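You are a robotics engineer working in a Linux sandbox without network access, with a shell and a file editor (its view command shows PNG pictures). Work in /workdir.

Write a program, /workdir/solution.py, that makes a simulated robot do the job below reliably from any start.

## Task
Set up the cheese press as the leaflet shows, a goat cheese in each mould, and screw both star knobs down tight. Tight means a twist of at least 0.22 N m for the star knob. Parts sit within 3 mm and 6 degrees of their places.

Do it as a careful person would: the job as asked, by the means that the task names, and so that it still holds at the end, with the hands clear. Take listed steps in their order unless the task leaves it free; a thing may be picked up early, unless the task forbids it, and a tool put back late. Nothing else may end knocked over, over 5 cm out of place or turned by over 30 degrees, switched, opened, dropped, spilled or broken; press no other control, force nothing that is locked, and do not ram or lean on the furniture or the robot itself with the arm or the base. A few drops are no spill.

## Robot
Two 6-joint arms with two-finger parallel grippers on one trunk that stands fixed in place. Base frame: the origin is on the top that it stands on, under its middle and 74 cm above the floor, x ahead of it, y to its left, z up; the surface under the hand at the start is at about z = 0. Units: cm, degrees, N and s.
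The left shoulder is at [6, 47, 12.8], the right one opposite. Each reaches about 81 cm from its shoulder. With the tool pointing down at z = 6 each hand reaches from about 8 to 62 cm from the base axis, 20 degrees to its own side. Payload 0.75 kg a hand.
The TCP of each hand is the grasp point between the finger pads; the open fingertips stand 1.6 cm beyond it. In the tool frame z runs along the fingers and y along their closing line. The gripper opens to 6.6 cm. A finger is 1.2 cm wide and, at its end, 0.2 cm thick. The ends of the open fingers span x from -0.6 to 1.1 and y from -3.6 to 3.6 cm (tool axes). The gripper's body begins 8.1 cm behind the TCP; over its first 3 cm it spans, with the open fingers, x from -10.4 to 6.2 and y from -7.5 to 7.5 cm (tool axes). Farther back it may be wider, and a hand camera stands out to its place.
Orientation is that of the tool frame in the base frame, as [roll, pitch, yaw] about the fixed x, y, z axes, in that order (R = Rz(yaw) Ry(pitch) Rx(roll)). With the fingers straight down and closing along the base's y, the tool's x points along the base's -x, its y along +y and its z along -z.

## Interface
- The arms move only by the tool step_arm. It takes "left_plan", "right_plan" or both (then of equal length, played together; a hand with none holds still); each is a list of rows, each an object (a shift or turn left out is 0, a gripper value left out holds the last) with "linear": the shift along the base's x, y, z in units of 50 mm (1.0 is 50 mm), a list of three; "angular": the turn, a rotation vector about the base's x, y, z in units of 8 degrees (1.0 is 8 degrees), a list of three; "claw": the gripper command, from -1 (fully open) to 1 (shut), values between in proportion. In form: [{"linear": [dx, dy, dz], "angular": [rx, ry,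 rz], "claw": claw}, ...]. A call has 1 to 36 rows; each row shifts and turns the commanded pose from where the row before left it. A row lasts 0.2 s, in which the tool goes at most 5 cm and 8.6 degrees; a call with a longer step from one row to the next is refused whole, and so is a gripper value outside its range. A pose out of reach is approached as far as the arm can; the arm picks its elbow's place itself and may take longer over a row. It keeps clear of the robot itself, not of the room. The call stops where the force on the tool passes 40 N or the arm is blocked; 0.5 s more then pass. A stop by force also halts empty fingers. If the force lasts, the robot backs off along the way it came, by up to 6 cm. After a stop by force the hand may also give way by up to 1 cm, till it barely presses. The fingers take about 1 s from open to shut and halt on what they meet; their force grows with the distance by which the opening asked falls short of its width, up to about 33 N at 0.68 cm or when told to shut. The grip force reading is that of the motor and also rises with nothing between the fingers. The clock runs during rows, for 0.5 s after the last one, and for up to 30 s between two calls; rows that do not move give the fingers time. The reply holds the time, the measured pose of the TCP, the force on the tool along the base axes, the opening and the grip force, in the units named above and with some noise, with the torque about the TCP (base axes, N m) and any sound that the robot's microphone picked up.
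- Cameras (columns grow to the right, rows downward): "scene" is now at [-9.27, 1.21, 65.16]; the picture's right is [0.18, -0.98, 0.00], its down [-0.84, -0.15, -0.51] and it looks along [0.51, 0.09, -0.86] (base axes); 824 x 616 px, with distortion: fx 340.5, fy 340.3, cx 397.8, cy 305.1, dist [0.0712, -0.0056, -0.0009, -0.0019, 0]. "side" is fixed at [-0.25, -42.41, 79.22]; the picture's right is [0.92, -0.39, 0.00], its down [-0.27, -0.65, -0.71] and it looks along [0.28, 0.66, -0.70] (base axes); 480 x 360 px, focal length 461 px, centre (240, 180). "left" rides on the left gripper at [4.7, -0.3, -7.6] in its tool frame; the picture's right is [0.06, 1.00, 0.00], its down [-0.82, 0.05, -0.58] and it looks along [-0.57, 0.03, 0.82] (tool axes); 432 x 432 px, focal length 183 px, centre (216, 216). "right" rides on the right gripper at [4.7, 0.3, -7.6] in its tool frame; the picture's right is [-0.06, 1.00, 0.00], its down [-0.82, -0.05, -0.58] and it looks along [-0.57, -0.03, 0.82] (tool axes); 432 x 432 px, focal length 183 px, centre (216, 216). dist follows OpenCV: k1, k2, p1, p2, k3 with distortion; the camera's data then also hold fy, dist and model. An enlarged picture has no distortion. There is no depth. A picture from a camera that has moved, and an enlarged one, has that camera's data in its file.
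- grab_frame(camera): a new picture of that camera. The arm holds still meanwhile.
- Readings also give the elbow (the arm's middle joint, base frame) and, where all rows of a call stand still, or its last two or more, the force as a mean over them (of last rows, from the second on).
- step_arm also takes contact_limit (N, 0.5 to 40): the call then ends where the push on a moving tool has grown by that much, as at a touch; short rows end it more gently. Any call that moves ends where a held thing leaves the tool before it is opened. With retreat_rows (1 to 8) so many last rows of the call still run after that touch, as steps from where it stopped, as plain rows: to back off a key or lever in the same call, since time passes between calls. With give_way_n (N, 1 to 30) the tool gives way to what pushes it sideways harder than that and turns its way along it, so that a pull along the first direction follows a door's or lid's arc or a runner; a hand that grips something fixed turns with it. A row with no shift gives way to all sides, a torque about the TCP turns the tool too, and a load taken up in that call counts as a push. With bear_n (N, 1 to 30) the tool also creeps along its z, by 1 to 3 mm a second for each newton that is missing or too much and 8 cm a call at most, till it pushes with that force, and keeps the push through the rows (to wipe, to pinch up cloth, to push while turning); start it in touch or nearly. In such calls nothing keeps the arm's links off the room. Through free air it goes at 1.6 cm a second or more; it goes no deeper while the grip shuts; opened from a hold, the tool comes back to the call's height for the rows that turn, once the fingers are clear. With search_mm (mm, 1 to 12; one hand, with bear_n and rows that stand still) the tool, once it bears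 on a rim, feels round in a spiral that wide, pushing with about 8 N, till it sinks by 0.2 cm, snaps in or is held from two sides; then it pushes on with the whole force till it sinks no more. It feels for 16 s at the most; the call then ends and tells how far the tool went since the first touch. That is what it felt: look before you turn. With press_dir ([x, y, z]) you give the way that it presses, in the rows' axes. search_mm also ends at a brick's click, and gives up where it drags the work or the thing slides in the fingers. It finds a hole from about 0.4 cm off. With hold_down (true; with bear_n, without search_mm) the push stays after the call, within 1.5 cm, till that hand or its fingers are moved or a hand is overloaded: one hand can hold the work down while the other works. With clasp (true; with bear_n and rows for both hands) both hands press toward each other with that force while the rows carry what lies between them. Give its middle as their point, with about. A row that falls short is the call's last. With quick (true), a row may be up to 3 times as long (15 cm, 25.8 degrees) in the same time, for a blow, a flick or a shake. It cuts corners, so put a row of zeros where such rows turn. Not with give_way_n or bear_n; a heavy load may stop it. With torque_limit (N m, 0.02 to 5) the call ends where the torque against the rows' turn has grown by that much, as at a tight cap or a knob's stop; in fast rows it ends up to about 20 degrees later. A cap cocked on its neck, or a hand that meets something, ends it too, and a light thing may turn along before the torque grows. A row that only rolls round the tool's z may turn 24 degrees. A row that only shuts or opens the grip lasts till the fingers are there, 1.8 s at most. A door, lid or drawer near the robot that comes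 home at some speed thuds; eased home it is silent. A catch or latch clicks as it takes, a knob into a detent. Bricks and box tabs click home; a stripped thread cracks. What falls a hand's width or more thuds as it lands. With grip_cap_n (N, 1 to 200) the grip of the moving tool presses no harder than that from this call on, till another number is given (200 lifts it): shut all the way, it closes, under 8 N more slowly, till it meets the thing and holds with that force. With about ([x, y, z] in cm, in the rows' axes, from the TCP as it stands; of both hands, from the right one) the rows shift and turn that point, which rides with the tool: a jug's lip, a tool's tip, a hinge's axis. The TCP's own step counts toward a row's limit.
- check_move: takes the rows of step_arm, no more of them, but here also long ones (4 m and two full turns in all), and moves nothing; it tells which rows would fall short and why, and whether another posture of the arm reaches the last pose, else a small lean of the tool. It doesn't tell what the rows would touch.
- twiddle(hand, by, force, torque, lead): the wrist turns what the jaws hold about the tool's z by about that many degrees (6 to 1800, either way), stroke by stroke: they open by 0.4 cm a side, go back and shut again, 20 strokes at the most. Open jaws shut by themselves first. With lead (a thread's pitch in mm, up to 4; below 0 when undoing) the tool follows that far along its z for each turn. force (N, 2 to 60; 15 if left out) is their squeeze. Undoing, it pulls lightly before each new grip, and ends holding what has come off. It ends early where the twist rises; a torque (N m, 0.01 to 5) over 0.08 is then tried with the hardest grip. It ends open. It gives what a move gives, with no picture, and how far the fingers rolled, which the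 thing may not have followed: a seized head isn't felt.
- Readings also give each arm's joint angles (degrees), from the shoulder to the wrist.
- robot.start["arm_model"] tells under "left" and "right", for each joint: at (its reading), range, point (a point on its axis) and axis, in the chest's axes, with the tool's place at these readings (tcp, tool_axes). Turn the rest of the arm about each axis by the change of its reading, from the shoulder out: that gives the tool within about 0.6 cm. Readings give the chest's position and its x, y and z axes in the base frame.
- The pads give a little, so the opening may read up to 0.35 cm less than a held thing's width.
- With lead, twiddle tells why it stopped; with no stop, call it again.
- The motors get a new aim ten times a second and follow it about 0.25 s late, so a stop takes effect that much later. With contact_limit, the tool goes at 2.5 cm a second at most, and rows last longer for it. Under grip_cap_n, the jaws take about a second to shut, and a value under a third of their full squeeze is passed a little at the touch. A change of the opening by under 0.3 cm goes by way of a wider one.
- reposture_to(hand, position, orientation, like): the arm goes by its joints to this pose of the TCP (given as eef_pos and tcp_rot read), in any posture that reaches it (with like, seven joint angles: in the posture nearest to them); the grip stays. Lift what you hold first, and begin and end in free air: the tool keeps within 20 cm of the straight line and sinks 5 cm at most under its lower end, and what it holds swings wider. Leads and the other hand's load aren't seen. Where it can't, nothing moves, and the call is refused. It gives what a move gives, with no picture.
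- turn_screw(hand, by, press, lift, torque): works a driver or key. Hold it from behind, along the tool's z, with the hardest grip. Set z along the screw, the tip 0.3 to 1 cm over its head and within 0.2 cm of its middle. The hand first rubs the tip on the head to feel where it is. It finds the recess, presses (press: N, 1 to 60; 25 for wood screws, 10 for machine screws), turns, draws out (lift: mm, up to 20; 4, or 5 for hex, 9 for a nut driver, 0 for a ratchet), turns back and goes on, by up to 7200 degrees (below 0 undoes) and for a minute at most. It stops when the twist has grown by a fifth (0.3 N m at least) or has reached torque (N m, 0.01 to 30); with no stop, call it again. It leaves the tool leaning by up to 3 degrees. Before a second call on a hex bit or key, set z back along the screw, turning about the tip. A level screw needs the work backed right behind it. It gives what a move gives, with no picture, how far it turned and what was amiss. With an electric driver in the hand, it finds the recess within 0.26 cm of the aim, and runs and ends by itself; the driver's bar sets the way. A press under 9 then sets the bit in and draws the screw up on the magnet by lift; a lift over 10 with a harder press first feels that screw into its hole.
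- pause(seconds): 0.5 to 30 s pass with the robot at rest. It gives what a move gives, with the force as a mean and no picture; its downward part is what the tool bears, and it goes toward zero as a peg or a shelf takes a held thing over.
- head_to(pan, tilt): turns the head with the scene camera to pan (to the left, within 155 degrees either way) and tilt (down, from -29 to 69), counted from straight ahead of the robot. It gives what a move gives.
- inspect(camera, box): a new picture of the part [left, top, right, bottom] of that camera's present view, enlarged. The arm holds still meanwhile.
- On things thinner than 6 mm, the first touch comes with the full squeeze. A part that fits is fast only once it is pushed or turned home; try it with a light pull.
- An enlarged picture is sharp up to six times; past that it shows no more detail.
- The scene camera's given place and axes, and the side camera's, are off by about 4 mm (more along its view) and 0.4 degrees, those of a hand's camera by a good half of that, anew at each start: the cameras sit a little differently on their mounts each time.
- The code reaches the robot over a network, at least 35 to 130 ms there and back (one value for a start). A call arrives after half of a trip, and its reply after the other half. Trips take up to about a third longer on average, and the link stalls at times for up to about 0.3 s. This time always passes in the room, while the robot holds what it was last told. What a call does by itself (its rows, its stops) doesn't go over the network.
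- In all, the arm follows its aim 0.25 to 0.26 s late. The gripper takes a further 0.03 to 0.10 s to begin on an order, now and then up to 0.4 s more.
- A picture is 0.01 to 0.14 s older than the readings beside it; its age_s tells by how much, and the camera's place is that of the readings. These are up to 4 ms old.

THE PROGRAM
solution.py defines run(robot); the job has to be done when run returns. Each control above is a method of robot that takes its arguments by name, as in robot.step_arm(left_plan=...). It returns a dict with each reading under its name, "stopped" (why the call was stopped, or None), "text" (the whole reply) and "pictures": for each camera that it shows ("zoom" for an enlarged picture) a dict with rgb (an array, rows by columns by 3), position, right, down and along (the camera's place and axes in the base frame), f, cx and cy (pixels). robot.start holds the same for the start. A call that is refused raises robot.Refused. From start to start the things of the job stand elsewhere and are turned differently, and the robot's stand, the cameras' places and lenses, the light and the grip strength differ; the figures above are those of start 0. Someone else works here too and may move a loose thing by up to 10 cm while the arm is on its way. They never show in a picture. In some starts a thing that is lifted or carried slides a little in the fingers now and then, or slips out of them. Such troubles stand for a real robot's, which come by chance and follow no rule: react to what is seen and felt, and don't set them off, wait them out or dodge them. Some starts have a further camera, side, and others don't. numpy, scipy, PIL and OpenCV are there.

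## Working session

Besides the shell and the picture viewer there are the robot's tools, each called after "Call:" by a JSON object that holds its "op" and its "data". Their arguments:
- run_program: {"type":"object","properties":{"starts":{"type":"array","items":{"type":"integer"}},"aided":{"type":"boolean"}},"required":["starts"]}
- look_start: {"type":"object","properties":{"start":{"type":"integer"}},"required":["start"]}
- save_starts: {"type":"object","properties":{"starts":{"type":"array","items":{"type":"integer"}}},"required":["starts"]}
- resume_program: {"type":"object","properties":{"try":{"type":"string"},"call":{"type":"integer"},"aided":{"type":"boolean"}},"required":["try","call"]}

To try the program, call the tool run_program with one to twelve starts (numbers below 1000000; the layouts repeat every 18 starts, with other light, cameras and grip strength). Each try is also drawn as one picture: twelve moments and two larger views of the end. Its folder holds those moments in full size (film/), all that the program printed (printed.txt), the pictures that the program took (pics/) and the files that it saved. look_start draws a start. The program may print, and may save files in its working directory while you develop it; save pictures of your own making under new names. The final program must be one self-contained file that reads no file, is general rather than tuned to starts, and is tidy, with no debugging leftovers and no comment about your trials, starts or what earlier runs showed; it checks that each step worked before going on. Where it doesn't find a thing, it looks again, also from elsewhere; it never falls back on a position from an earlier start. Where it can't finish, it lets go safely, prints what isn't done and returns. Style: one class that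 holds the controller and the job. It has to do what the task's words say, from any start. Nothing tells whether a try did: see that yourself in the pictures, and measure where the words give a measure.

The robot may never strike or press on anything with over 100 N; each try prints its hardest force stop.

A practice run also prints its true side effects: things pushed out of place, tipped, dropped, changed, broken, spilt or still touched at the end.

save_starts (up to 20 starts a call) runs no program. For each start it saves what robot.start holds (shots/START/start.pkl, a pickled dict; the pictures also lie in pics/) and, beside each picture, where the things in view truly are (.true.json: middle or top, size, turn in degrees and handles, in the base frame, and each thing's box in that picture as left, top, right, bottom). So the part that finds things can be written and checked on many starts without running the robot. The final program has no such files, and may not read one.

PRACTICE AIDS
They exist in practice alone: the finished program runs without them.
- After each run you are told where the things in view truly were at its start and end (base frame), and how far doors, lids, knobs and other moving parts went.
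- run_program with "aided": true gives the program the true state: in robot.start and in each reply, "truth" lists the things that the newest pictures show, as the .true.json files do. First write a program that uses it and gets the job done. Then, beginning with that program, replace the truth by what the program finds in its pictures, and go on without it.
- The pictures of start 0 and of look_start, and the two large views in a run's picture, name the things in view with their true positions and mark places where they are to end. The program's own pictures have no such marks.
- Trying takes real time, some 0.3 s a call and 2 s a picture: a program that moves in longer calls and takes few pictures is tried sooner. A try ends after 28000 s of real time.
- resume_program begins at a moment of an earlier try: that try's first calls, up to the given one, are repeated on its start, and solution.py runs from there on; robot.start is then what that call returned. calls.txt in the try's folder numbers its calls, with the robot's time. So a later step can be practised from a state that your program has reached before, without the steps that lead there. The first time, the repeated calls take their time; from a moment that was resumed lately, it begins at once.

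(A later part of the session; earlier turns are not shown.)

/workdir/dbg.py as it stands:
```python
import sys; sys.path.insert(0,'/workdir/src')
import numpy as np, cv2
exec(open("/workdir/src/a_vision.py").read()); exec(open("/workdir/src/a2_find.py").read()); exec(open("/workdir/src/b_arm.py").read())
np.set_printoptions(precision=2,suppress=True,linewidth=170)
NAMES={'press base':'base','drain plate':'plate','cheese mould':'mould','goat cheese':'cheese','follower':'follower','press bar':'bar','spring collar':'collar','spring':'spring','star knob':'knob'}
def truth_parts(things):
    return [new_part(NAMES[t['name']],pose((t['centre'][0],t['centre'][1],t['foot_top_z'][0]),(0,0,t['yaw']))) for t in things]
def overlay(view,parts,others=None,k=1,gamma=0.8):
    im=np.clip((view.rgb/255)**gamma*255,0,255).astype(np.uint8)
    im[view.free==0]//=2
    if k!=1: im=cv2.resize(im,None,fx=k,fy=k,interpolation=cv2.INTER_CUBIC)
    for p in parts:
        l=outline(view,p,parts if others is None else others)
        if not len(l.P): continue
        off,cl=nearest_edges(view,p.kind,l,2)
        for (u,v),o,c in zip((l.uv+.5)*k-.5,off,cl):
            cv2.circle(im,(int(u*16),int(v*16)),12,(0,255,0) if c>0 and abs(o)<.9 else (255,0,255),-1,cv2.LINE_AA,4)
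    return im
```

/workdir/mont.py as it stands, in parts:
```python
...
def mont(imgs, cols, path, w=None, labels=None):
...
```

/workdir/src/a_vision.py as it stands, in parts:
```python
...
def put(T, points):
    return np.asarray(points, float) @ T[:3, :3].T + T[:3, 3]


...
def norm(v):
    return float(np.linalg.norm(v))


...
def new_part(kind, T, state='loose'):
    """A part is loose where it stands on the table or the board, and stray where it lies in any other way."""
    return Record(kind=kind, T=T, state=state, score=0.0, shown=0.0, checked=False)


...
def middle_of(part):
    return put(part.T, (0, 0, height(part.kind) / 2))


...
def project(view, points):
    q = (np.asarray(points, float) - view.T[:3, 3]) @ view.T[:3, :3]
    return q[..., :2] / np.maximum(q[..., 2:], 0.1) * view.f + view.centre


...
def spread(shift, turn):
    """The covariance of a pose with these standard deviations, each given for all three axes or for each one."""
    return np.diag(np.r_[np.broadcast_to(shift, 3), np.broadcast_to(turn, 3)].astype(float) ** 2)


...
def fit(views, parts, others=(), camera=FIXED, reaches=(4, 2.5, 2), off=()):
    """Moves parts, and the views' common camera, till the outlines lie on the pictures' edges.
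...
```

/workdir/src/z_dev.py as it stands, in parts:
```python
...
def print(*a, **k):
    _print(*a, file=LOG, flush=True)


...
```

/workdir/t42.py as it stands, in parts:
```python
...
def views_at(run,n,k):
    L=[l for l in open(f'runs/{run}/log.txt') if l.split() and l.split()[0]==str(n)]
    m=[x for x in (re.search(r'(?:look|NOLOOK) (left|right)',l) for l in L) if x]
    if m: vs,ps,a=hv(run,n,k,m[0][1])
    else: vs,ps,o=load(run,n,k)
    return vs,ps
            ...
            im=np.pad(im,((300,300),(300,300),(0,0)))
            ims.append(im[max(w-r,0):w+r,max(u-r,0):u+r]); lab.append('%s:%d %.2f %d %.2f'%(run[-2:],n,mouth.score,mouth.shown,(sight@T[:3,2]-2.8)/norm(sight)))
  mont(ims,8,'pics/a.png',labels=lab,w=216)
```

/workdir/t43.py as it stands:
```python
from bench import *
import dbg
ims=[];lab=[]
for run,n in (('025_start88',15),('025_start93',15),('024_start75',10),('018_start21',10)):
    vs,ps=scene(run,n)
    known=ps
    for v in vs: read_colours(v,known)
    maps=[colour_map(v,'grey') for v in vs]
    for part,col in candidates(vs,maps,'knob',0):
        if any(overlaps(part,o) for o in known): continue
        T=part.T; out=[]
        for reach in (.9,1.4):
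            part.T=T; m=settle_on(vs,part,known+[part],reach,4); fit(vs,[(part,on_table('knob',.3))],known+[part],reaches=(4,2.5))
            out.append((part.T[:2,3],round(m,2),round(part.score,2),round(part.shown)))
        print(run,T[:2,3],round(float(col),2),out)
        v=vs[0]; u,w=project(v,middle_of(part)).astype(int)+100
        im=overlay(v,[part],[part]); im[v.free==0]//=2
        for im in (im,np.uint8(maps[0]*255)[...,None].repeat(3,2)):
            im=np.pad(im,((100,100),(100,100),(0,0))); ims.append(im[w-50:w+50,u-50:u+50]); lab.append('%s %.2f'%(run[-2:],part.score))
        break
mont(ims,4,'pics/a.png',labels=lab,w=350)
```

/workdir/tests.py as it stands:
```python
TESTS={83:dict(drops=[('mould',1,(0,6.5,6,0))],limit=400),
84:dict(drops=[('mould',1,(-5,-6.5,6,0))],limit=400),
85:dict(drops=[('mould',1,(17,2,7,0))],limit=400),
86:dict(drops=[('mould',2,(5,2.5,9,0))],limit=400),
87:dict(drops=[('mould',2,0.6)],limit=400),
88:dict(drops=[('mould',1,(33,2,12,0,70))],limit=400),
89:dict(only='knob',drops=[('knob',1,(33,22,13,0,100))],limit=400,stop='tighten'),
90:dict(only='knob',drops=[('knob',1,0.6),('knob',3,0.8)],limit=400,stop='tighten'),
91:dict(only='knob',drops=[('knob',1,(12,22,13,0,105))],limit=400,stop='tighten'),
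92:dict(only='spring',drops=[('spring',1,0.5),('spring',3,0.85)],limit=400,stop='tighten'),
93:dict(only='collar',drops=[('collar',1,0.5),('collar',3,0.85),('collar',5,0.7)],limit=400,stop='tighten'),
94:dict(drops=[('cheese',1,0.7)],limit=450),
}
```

```bash
cd /workdir && OMP_NUM_THREADS=1 python3 t43.py
```

```text
025_start88 [52.25 24.  ] 0.76 [(array([51.99, 23.99]), 0.82, 0.72, 57), (array([51.99, 23.99]), 0.83, 0.72, 57)]
025_start93 [47.25 24.5 ] 0.75 [(array([46.92, 24.53]), 0.79, 0.66, 56), (array([46.93, 24.52]), 0.8, 0.64, 56)]
024_start75 [47.25 24.  ] 0.74 [(array([46.89, 23.88]), 0.7, 0.48, 112), (array([46.95, 23.83]), 0.74, 0.59, 112)]
018_start21 [47.25 23.75] 0.75 [(array([46.93, 23.62]), 0.73, 0.62, 112), (array([46.92, 23.62]), 0.75, 0.65, 112)]
```

View /workdir/pics/a.png

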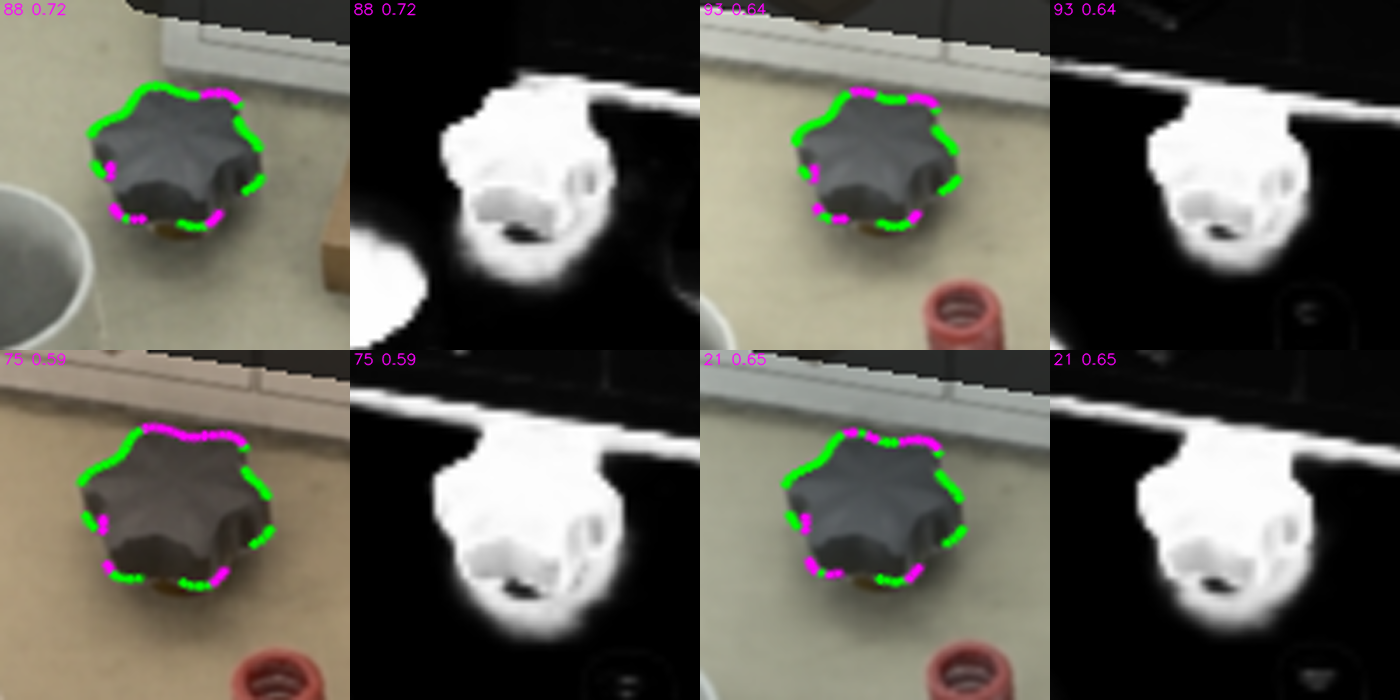

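```bash
cd /workdir && cat t44.py; sed -n 85,150p src/a_vision.py; ls shots/3 shots/3/*|head -20
```

```text
from t39 import *
for run,n,k,kind,name in [('022_start66',42,1,'knob',None),('022_start66',46,0,'knob','left'),('022_start66',50,0,'knob','left'),('022_start60',49,1,'bar',None),('022_start60',128,1,'bar',None),('022_start60',57,0,'bar','right'),('022_start60',118,0,'bar','left'),('022_start60',136,0,'bar','left'),('022_start60',66,0,'bar','right')]:
    try:
        vs,ps,a=hv(run,n,k,name) if name else load(run,n,k)
    except Exception as e: print(run,n,e); continue
    known=[p for p in ps if p.state!='stray']
    t=time.time(); part,merit=find_stray(vs,kind,known)
    print(run,n,round(merit,2),middle_of(part),part.T[:3,2],round(part.score,2),'%.1f s'%(time.time()-t))


def block(hx, hy, z0, z1, x=0.0, bevel=0.0, **more):
    u = np.linspace(-1, 1, max(5, int(2.2 * hx)) + 2)[1:-1] * hx
    v = np.linspace(-1, 1, max(5, int(3.0 * hy)) + 2)[1:-1] * hy
    sides = [np.c_[u, 0 * u - hy], np.c_[0 * v + hx, v], np.c_[-u, 0 * u + hy], np.c_[0 * v - hx, -v]]
    solid = prism(np.vstack(sides) + [x, 0], z0, z1, bevel, x=x, r=None, half=(hx, hy), lines=False, **more)
    solid.out = np.vstack([np.tile(n, (len(s), 1)) for s, n in zip(sides, [(0, -1), (1, 0), (0, 1), (-1, 0)])])
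    return solid


def ring(r, z, x=0.0, **more):
    """The rim of a hole or a face: an edge without a solid."""
    return disc(r, z, z, x, solid=False, lines=False, feet=False, **{'sign': 0, **more})


def flat(corners, z):
    """A chain of edges at the height z, drawn with its solid on the left."""
    sides = [np.linspace(a, b, int(3 * norm(np.subtract(b, a))) + 9)[1:-1] for a, b in zip(corners, corners[1:])]
    chain = prism(np.vstack(sides), z, z, 0, x=0, r=None, solid=False, lines=False, feet=False)
    chain.out = np.vstack([np.tile((s[1] - s[0])[::-1] * [1, -1] / norm(s[1] - s[0]), (len(s), 1)) for s in sides])
    return chain


BASE_TOP, ROD_X, ROD_TOP, POCKET_X, OPEN = 2.35, 13.5, 18.6, 6.6, 6.6
STAIRS = [*range(13), 14, 16, 19, 23, 28]
SHAPES = {
    'base': [block(16, 5.5, 0, BASE_TOP, bevel=0.28, creases=False)]
    + [disc(0.385, 3.0, 16.2, s * ROD_X, sign=0, feet=False, creases=False, weight=0.3) for s in (-1, 1)]
    + [disc(0.385, 16.2, ROD_TOP - 0.1, s * ROD_X, sign=0, feet=False, creases=False) for s in (-1, 1)],
    'plate': [block(11, 3.1, 0, 1.08)] + [ring(2.66, 1.08, k * POCKET_X) for k in (-1, 0, 1)]
    + [block(0.25, 1.4, 1.0, 3.0, s * 10.75, bevel=0.1, feet=False, weight=0.0) for s in (-1, 1)],
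    'mould': [disc(2.6, 0, 5.6, bore=2.4, sign=0, bevel=0.05, creases=False), ring(2.37, 5.6, sign=1)],
    'mouth': [ring(2.37, 5.6, sign=1)],
    'cheese': [disc(2.15, 0, 3.8, bevel=0.2, sign=0)],
    'follower': [disc(2.25, 0, 0.75, bevel=0.15, creases=False), disc(0.85, 0.75, 4, bevel=0.1, feet=False, sign=0, weight=0.4)],
    'bar': [block(15.5, 1.7, 0, 1.56)] + [ring(0.46, 1.56, s * ROD_X, weight=1.6) for s in (-1, 1)],
    'collar': [disc(1.39, 0, 0.75, bevel=0.05, creases=False), ring(0.45, 0.75)],
    'spring': [disc(0.88, 0, 3.5, bevel=0.15, creases=False), ring(0.58, 3.4)],
    'knob': [disc(1.75, 1.35, 2.22, lobe=0.19, bevel=0.1, creases=False), disc(0.8, 0, 1.3, weight=0.0)],
    'board': [block(12.5, 4.28, 0, 1.12, bevel=0.3, creases=False)],
    'turret': [disc(11, 0, 2.5, weight=0.0), disc(6.5, 2.5, 16, weight=0.0)],
    'trunk': [disc(5, 0, 4, weight=0.0), disc(2.5, 4, 13, weight=0.0)],
    'leaflet': [block(10, 22, z0, z1, 9.7 + 0.5 * z0, weight=0.0) for z0, z1 in zip(STAIRS, STAIRS[1:])],
    'sheet': [flat([(12, 21), (0, 21), (0, -21), (12, -21)], 0)],
    'fingers': [flat([(1.25, 0.35), (0.85, 1.55), (-0.2, 1.55), (-0.9, -3.1)], s * OPEN / 2) for s in (-1, 1)],
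}
# The mix of log red, green and blue in which a part stands out, and the contrast that makes a clear edge.
TINTS = {
    'base': ((1, -0.6, -0.4), 0.10), 'bar': ((1, -0.6, -0.4), 0.10), 'plate': ((-1, 0.8, 0.2), 0.25),
    'mould': ((-0.3, -0.4, -0.3), 0.12), 'cheese': ((1, 0.3, -1), 0.2), 'follower': ((0.4, 0.6, -1), 0.3),
    'collar': ((-0.4, -0.4, -0.2), 0.2), 'knob': ((-0.4, -0.4, -0.2), 0.2), 'spring': ((1, -1, 0), 0.3),
    'board': ((-1, 0, 1), 0.3), 'sheet': ((-0.3, 0.3, 0.7), 0.1), 'fingers': ((-0.4, -0.4, -0.2), 0.3),
    'mouth': ((-0.3, -0.4, -0.3), 0.2),
}
LONG, ON_ROD, REVERSIBLE = ('plate', 'bar'), ('collar', 'spring', 'knob'), ('cheese', 'bar', 'collar', 'spring')
SYMMETRY = {'base': 180, 'plate': 180, 'bar': 180, 'board': 180, 'knob': 60}


def new_part(kind, T, state='loose'):
    """A part is loose where it stands on the table or the board, and stray where it lies in any other way."""
    return Record(kind=kind, T=T, state=state, score=0.0, shown=0.0, checked=False)


def height(kind):
    return max(s.z1 for s in SHAPES[kind])
shots/3/start.pkl

shots/3:
pics
start.pkl

shots/3/pics:
000_left.json
000_left.png
000_left.true.json
000_right.json
000_right.png
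000_right.true.json
000_scene.json
000_scene.png
000_scene.true.json
000_side.json
000_side.png
000_side.true.json
```

```bash
cd /workdir && OMP_NUM_THREADS=1 python3 t42.py; grep -n "find_mouth" -A16 src/a_vision.py | head -70
```

```text
431:def find_mouth(views, mould, others):
432-    """Turns a mould end for end where the views say so: its open end shows the inner edge of a rim."""
433-    sight = views[0].T[:3, 3] - middle_of(mould)
434-    ends = [mould.T, overturned(mould)][::1 if sight @ mould.T[:3, 2] > 0 else -1]
435-    mouth = new_part('mouth', ends[0])
436-    fit(views, [(mouth, spread(0.03, 0))], [p for p in others if p is not mould], reaches=(2,))
437-    if mouth.shown > 25 and sight @ ends[0][:3, 2] > 2.8 + 0.2 * norm(sight):
438-        mould.T = ends[mouth.score < 0.45]
439-
440-
441-def fit_freely(views, part, others, reach):
442-    """Moves and tilts a part that may lie in any way to where the views show it."""
443-    turns = np.array((4, 4, 3)) if part.kind in LONG else 12 * (np.abs(part.T[:3, 2]) < 0.8)
444-    for ways in ((reach, reach, reach, 0, 0, 3 * (part.kind in LONG)), (0.3, 0.3, 0, *turns)):
445-        part.T = search(views, [part], others, ways, middle_of(part), 1500, 2)[0] @ part.T
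446-    if part.kind == 'knob':
447-        spins = [new_part('knob', part.T @ pose(turn=(0, 0, a))) for a in range(0, 60, 10)]
--
452:        find_mouth(views, part, others)
```

View /workdir/pics/a.png

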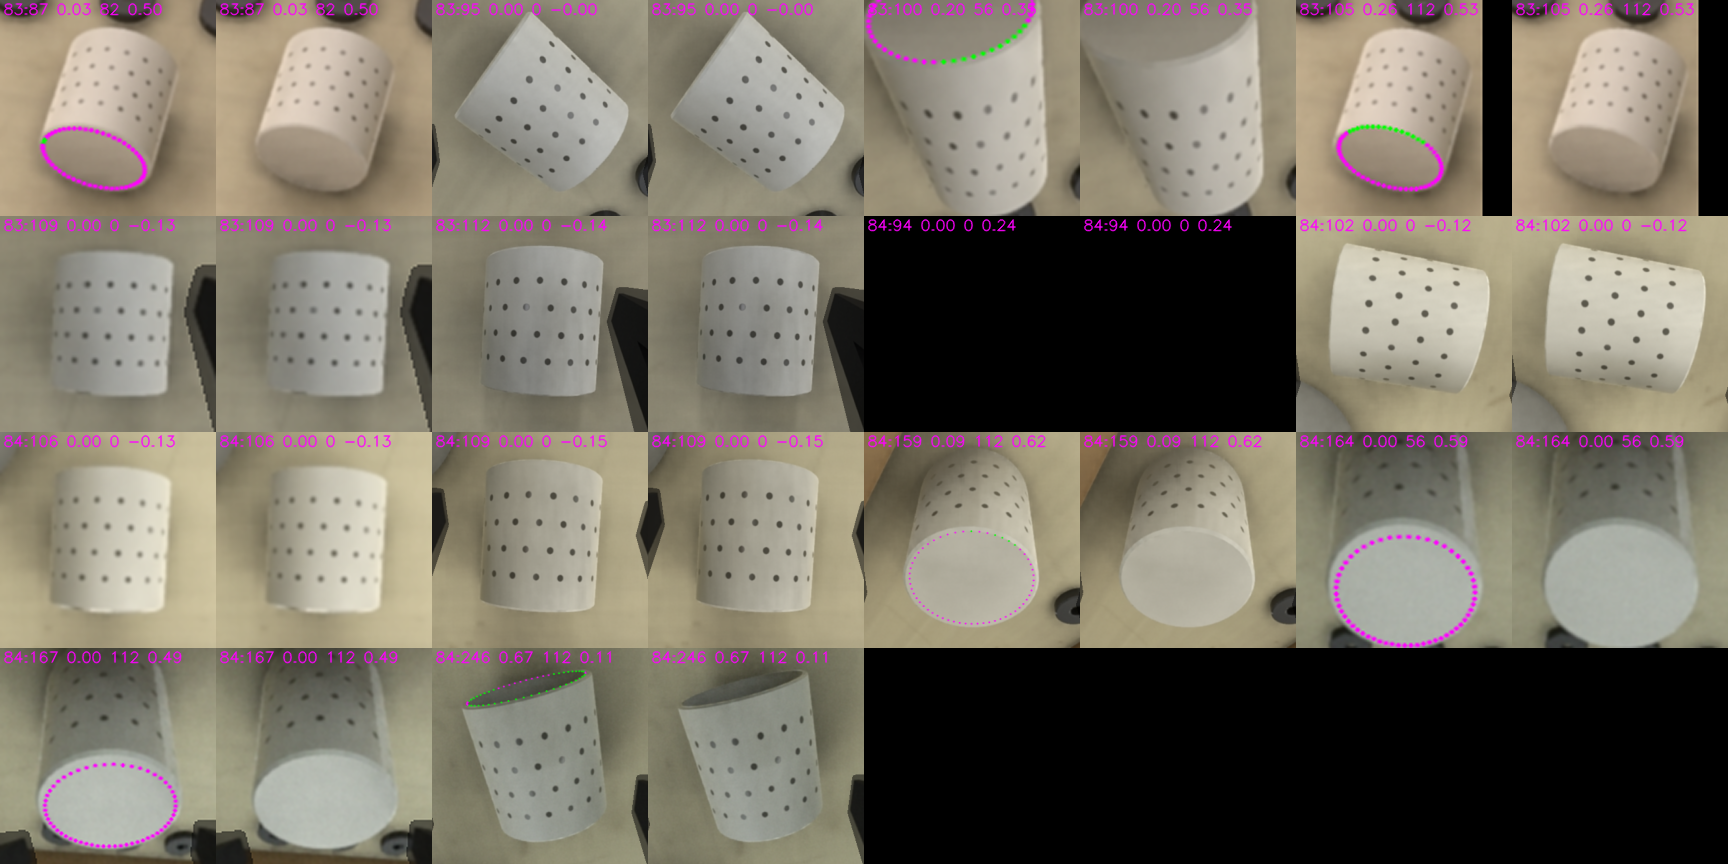

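```bash
cd /workdir && cat > t45.py <<'E'
from t42 import *
ims=[];lab=[];S=[]
for d in sorted(glob.glob('runs/024_start*')+glob.glob('runs/022_start*')):
    run=d[5:]
    L=[l for l in open(d+'/log.txt')]
    for l in L:
        if 'examine mould True' in l:
            n=int(l.split()[0]); k=len(glob.glob(f'{d}/ov/{n:04d}_*.pkl'))-1
            try: vs,ps=views_at(run,n,k)
            except Exception as e: print(run,n,e); continue
            p=ps[-1]
            if p.kind!='mould': print('?',run,n); continue
            sight=vs[0].T[:3,3]-middle_of(p)
            mouth=new_part('mouth',p.T); fit(vs,[(mouth,spread(.03,0))],[],reaches=(2,))
            S.append((mouth.score,run,n,mouth.shown,(sight@p.T[:3,2]-2.8)/norm(sight),vs,mouth))
S.sort(key=lambda s:s[0])
print(len(S),np.round([s[0] for s in S],2))
for sc,run,n,sh,c,vs,mouth in S[:8]:
    v=vs[-1]; u,w=project(v,put(mouth.T,(0,0,5.6))).astype(int)+300; r=int(4*v.f/norm(v.T[:3,3]-middle_of(mouth)))
    for im in (overlay(v,[mouth],[]),overlay(v,[],[])):
        im=np.pad(im,((300,300),(300,300),(0,0)))
        ims.append(im[max(w-r,0):w+r,max(u-r,0):u+r]); lab.append('%s:%d %.2f %d %.2f'%(run[-2:],n,sc,sh,c))
mont(ims,8,'pics/a.png',labels=lab,w=216)
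E
OMP_NUM_THREADS=1 python3 t45.py
```

```text
45 [0.57 0.59 0.59 0.59 0.59 0.61 0.61 0.62 0.62 0.63 0.63 0.64 0.64 0.64 0.64 0.64 0.65 0.65 0.66 0.66 0.66 0.67 0.67 0.67 0.67 0.68 0.68 0.68 0.69 0.7  0.7  0.7  0.7
 0.7  0.7  0.71 0.71 0.72 0.72 0.74 0.74 0.75 0.76 0.76 0.84]
```

View /workdir/pics/a.png

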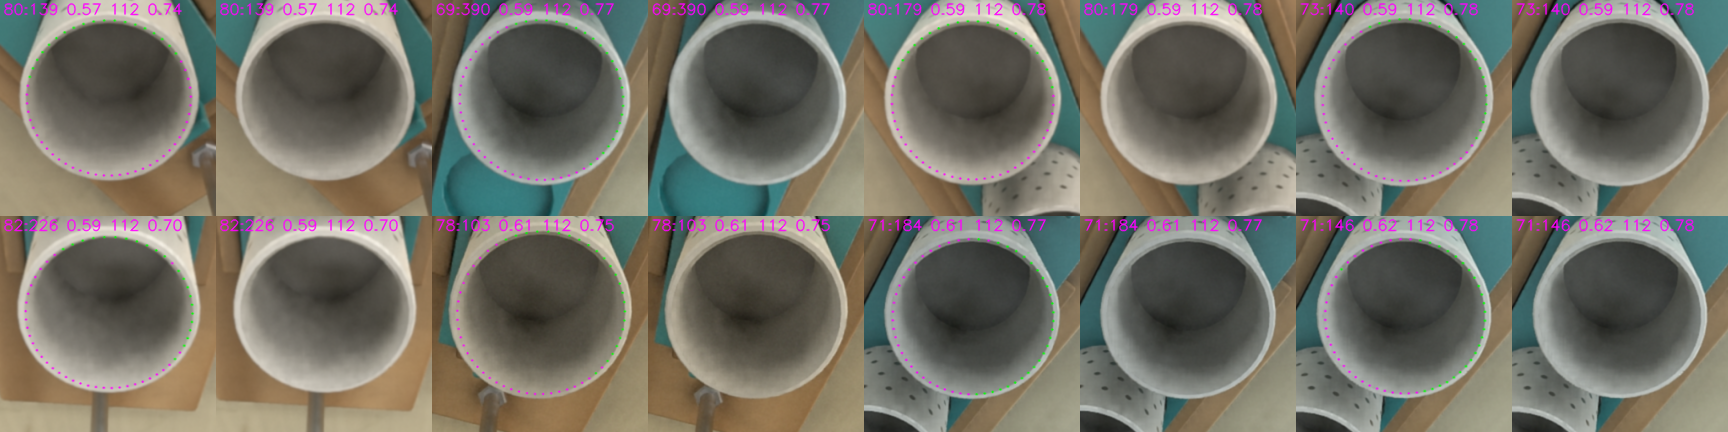

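```bash
cd /workdir && sed -i 's/mouth.score < 0.45/mouth.score < 0.38/' src/a_vision.py && cat src/z_dev.py && cat build.py && echo "TESTS={}" > tests.py && python3 build.py && (OMP_NUM_THREADS=1 timeout 550 python3 mock.py 3 > m3.txt 2>&1 & OMP_NUM_THREADS=1 timeout 550 python3 mock.py 16 > m16.txt 2>&1; wait); tail -5 m3.txt m16.txt; grep -c MISHAP mock/3/log.txt mock/16/log.txt
```

```text
# ---- development only
import pickle, glob, os, traceback, time
LOG = open('log.txt', 'w')
_print = print


def print(*a, **k):
    _print(*a, file=LOG, flush=True)


np.set_printoptions(precision=2, suppress=True, linewidth=200)


class Counter:
    def __init__(self, robot):
        self._r, self.n, self.last, self.start, self.Refused = robot, 0, robot.start, robot.start, robot.Refused
        self.truth = {}

    def __getattr__(self, name):
        f = getattr(self._r, name)

        def call(**kw):
            self.n += 1
            r = f(**kw)
            if 'clock' in r:
                self.last = r
            if name in ('twiddle',) or r.get('stopped') or 'ound' in r.get('text', ''):
                print('     <%d %s: %s>' % (self.n, name, ' | '.join(l for l in r['text'].split('\n') if not l.startswith(('left_', 'right_', 'chest', 'head', 'clock', 'left j', 'right j')))))
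            if r.get('truth'):
                self.truth = r['truth']
            return r
        return call


def _log(self, *a):
    print('%4d %4.0f' % (self.robot.n, self.robot.last['clock']), *a, flush=True)


def _draw(self, views, parts):
    os.makedirs('ov', exist_ok=True)
    ims = []
    for view in views:
        im = np.clip((view.rgb / 255) ** 0.8 * 255, 0, 255).astype(np.uint8)
        im[view.free == 0] = im[view.free == 0] * 0.75
        for p in parts:
            l = outline(view, p, parts)
            if len(l.P):
                off, cl = nearest_edges(view, p.kind, l, 2)
                for (u, v), o, c in zip(l.uv, off, cl):
                    cv2.circle(im, (int(u * 16), int(v * 16)), 10, (0, 255, 0) if c > 0 and abs(o) < .9 else (255, 0, 255), -1, cv2.LINE_AA, 4)
        ims.append(im)
    k = 0
    while os.path.exists('ov/%04d_%d.jpg' % (self.robot.n, k)):
        k += 1
    cv2.imwrite('ov/%04d_%d.jpg' % (self.robot.n, k), np.hstack(ims)[..., ::-1], [1, 90])
    pickle.dump(dict(views=[dict(T=v.T, f=v.f, centre=v.centre) for v in views], parts=[(p.kind, p.T, p.state) for p in parts], clock=self.robot.last['clock'], truth=self.robot.truth,
                     arms=[dict(vars(a)) for a in self.arms]), open('ov/%04d_%d.pkl' % (self.robot.n, k), 'wb'))


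def _key(r):
    return '%.1f_%.2f_%.2f' % (r['clock'], r['left_eef_pos'][0], r['right_eef_pos'][0])


def _checkpoint(self, tag):
    self.note(self.robot.pause(seconds=0.5))
    os.makedirs('ck', exist_ok=True)
    pickle.dump((self.robot.n, self.robot.last['clock'], self.robot.last['left_eef_pos'] + self.robot.last['right_eef_pos'], {k: v for k, v in vars(self).items() if k not in ('robot', 'head')}, self.head and (self.head.T, self.head.f, self.head.centre, self.head.free.shape)), open('ck/%04d.pkl' % self.robot.n, 'wb'))
    self.log('======== checkpoint', tag)
    if TEST.get('slide') and not COUNT.get('slid'):
        COUNT['slid'] = 1
        way_out = self.way_out
        self.way_out = lambda part: (*way_out(part)[:2], np.array(TEST['slide'][1], float))
        part = [p for p in self.parts if p.kind == TEST['slide'][0]][0]
        try:
            self.slide_free(part)
        finally:
            del self.way_out
    if tag in (STOP_AT, TEST.get('stop')) or self.robot.last['clock'] > TEST.get('limit', 9e9):
        raise SystemExit


def _record(self, arm, *a):
    with open('plays.pkl', 'ab') as f:
        pickle.dump((self.robot.n, arm.name, *a, arm.q, play_of(arm, arm.q), arm.held and arm.held.kind, self.robot.last[arm.name + '_contact_force']), f)


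TEST = TESTS.get(int(os.getcwd().split('start')[-1]) if 'start' in os.getcwd() else -1, {})
COUNT = {}


def _trouble(self, way):
    kind, arm = way.slot.kind, way.arm
    COUNT[kind] = COUNT.get(kind, 0) + 1
    for k, n, share in TEST.get('drops', []):
        if (k, n) == (kind, COUNT[kind]):
            cost, facing = self.stance_at(arm, way.slot, arm.grip)
            goal = shifted(facing, (0, 0, way.slot.mouth + 3.5)) @ arm.grip
            if isinstance(share, tuple) and len(share) == 5:
                Ts = [pose(share[:3], (0, 0, a)) @ inv(pose(turn=(0, 0, 0))) @ pose(turn=(0, s * share[4], 0)) for a in range(0, 360, 15) for s in (-1, 1)]
                Ts = [(strain(arm, T @ arm.grip, 0), T) for T in Ts if posture_at(arm, T @ arm.grip) is not None]
                self.travel(arm, min(Ts, key=lambda x: x[0])[1] @ arm.grip)
            elif isinstance(share, tuple):
                B = self.slots[0].part.T
                B = B @ pose(turn=(0, 0, 180 * (B[0, 1] < 0)))
                T = B @ pose(share[:3], (0, 0, share[3]))
                T = min((T, T @ pose(turn=(0, 0, 180))), key=lambda T: norm(gap(T, arm.held.T)[3:]))
                self.travel(arm, shifted(T, (0, 0, 3)) @ arm.grip)
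                self.steer(arm, T @ arm.grip, 0.3)
            else:
                path = self.route(arm, arm.q, posture_at(arm, goal)) or [arm.q]
                self.play(arm, path[:max(1, int(share * len(path)))])
            self.log('DROP', kind, arm.held.T[:3, 3])
            self.robot.step_arm(**{arm.name + '_plan': [{'claw': -1}]})
            self.step(arm, [{'claw': 1}])
    if TEST.get('only') == 'bar' and way.slot.on:
        raise SystemExit


CheesePress.record, CheesePress.trouble = _record, _trouble
CheesePress.log, CheesePress.draw, CheesePress.checkpoint = _log, _draw, _checkpoint


def run(robot):
    robot = Counter(robot)
    job = CheesePress(robot)
    if TEST.get('only'):
        job.slots = [s for s in job.slots if s.kind in ('base', TEST['only'])]
    try:
        if robot.start['clock'] > 0:
            here = np.array(robot.start['left_eef_pos'] + robot.start['right_eef_pos'])
            cks = [pickle.load(open(f, 'rb')) for f in sorted(glob.glob('/workdir/runs/*/ck/*.pkl'))]
            n, _, _, state, head = min((c for c in cks if len(c) == 5), key=lambda c: abs(c[1] - robot.start['clock']) * .1 + np.abs(here - c[2]).sum())
            vars(job).update(state)
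            job.head = Record(T=head[0], f=head[1], centre=head[2], free=np.ones(head[3], np.uint8))
            robot.n = n
            job.note(robot.start)
        job.work()
    except SystemExit:
        pass
    except Exception:
        print(traceback.format_exc())
    print('END', robot.n, robot.last['clock'])
import sys
src=''.join(open('/workdir/src/'+f).read() for f in ('a_vision.py','a2_find.py','b_arm.py','c_job.py'))
if sys.argv[1:2]==['final']:
    src=''.join(l for l in src.splitlines(True) if '# DBG' not in l)
else:
    src+=open('/workdir/tests.py').read()+open('/workdir/src/z_dev.py').read()+'\nSTOP_AT = %r\n'%(sys.argv[1] if sys.argv[1:] else None)
open('/workdir/solution.py','w').write(src); compile(src,'solution.py','exec')
mock/3/log.txt:0
mock/16/log.txt:0tail: option used in invalid context -- 5
```

```bash
cd /workdir && tail -n 4 m3.txt; tail -n 4 m16.txt; tail -n 3 mock/3/log.txt; tail -n 3 mock/16/log.txt; grep -h "slipped" runs/02[1-4]*/log.txt | head -30
```

```text
  mock: table knob [29.9  -0.62 -0.  ] -0.01 0.3
  mock: pick 20 knob [-0.11  0.02  1.12]
  mock: pick 21 knob [-0.13  0.02  1.11]
done 1083.0000000000693 143.40681147575378
  File "/workdir/mock.py", line 36, in __init__
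    c=pickle.load(open(sorted(glob.glob(f'/workdir/runs/015_start{L}/ck/*.pkl'))[0],'rb'))
                       ~~~~~~~~~~~~~~~~~~~~~~~~~~~~~~~~~~~~~~~~~~~~~~~~~~~~~~~~~^^^
IndexError: list index out of range
1024 1058     roll right by 285 to -117.3 [ 0.  0. -0.] [ 0.  0. -1.] [0, 0, 0] [0, 0, 0.35] 3.6999999999999997
1024 1058   knob right turns 6.23 2
END 1032 1083.0000000000693
1093 1022 MISHAP the spring has slipped out of the fingers
Trouble: the spring has slipped out of the fingers.
 288  278 MISHAP the cheese has slipped out of the fingers
Trouble: the cheese has slipped out of the fingers.
  35   40 MISHAP the plate has slipped out of the fingers
Trouble: the plate has slipped out of the fingers.
 618  571 MISHAP the spring has slipped out of the fingers
Trouble: the spring has slipped out of the fingers.
  43   63 MISHAP the bar has slipped out of the fingers
Trouble: the bar has slipped out of the fingers.
  35   41 MISHAP the bar has slipped out of the fingers
Trouble: the bar has slipped out of the fingers.
  38   47 MISHAP the bar has slipped out of the fingers
Trouble: the bar has slipped out of the fingers.
  37   46 MISHAP the knob has slipped out of the fingers
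Trouble: the knob has slipped out of the fingers.
  36   47 MISHAP the knob has slipped out of the fingers
Trouble: the knob has slipped out of the fingers.
  50   66 MISHAP the plate has slipped out of the fingers
Trouble: the plate has slipped out of the fingers.
 120  143 MISHAP the mould has slipped out of the fingers
Trouble: the mould has slipped out of the fingers.
  39   47 MISHAP the plate has slipped out of the fingers
Trouble: the plate has slipped out of the fingers.
 131  174 MISHAP the mould has slipped out of the fingers
Trouble: the mould has slipped out of the fingers.
  37   49 MISHAP the plate has slipped out of the fingers
Trouble: the plate has slipped out of the fingers.
 248  288 MISHAP the cheese has slipped out of the fingers
Trouble: the cheese has slipped out of the fingers.
```

```bash
cd /workdir && cat > tests.py <<'E'
_D={95:[('follower',1,.5),('follower',4,.95),('collar',2,.3)],
96:[('bar',1,.6),('spring',1,.7)],
97:[('follower',2,.8),('knob',1,.9)],
98:[('collar',1,.95),('collar',4,.6),('spring',2,.2)],
99:[('mould',3,.9),('cheese',3,.95)],
118:[('bar',1,.9),('collar',3,.8)],
119:[('plate',1,.8),('follower',1,.15)],
120:[('spring',1,.95),('knob',2,.5)],
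121:[('cheese',2,.4),('follower',3,.65)],
122:[('mould',2,.3),('knob',1,.25)],
123:[('bar',1,.25),('collar',1,.5)],
124:[('cheese',1,.15),('spring',2,.5)]}
TESTS={k:dict(drops=v,limit=1500,stop='tighten') for k,v in _D.items()}
E
python3 build.py && rm -rf src_026 && cp -r src src_026
```

```text
(no output)
```

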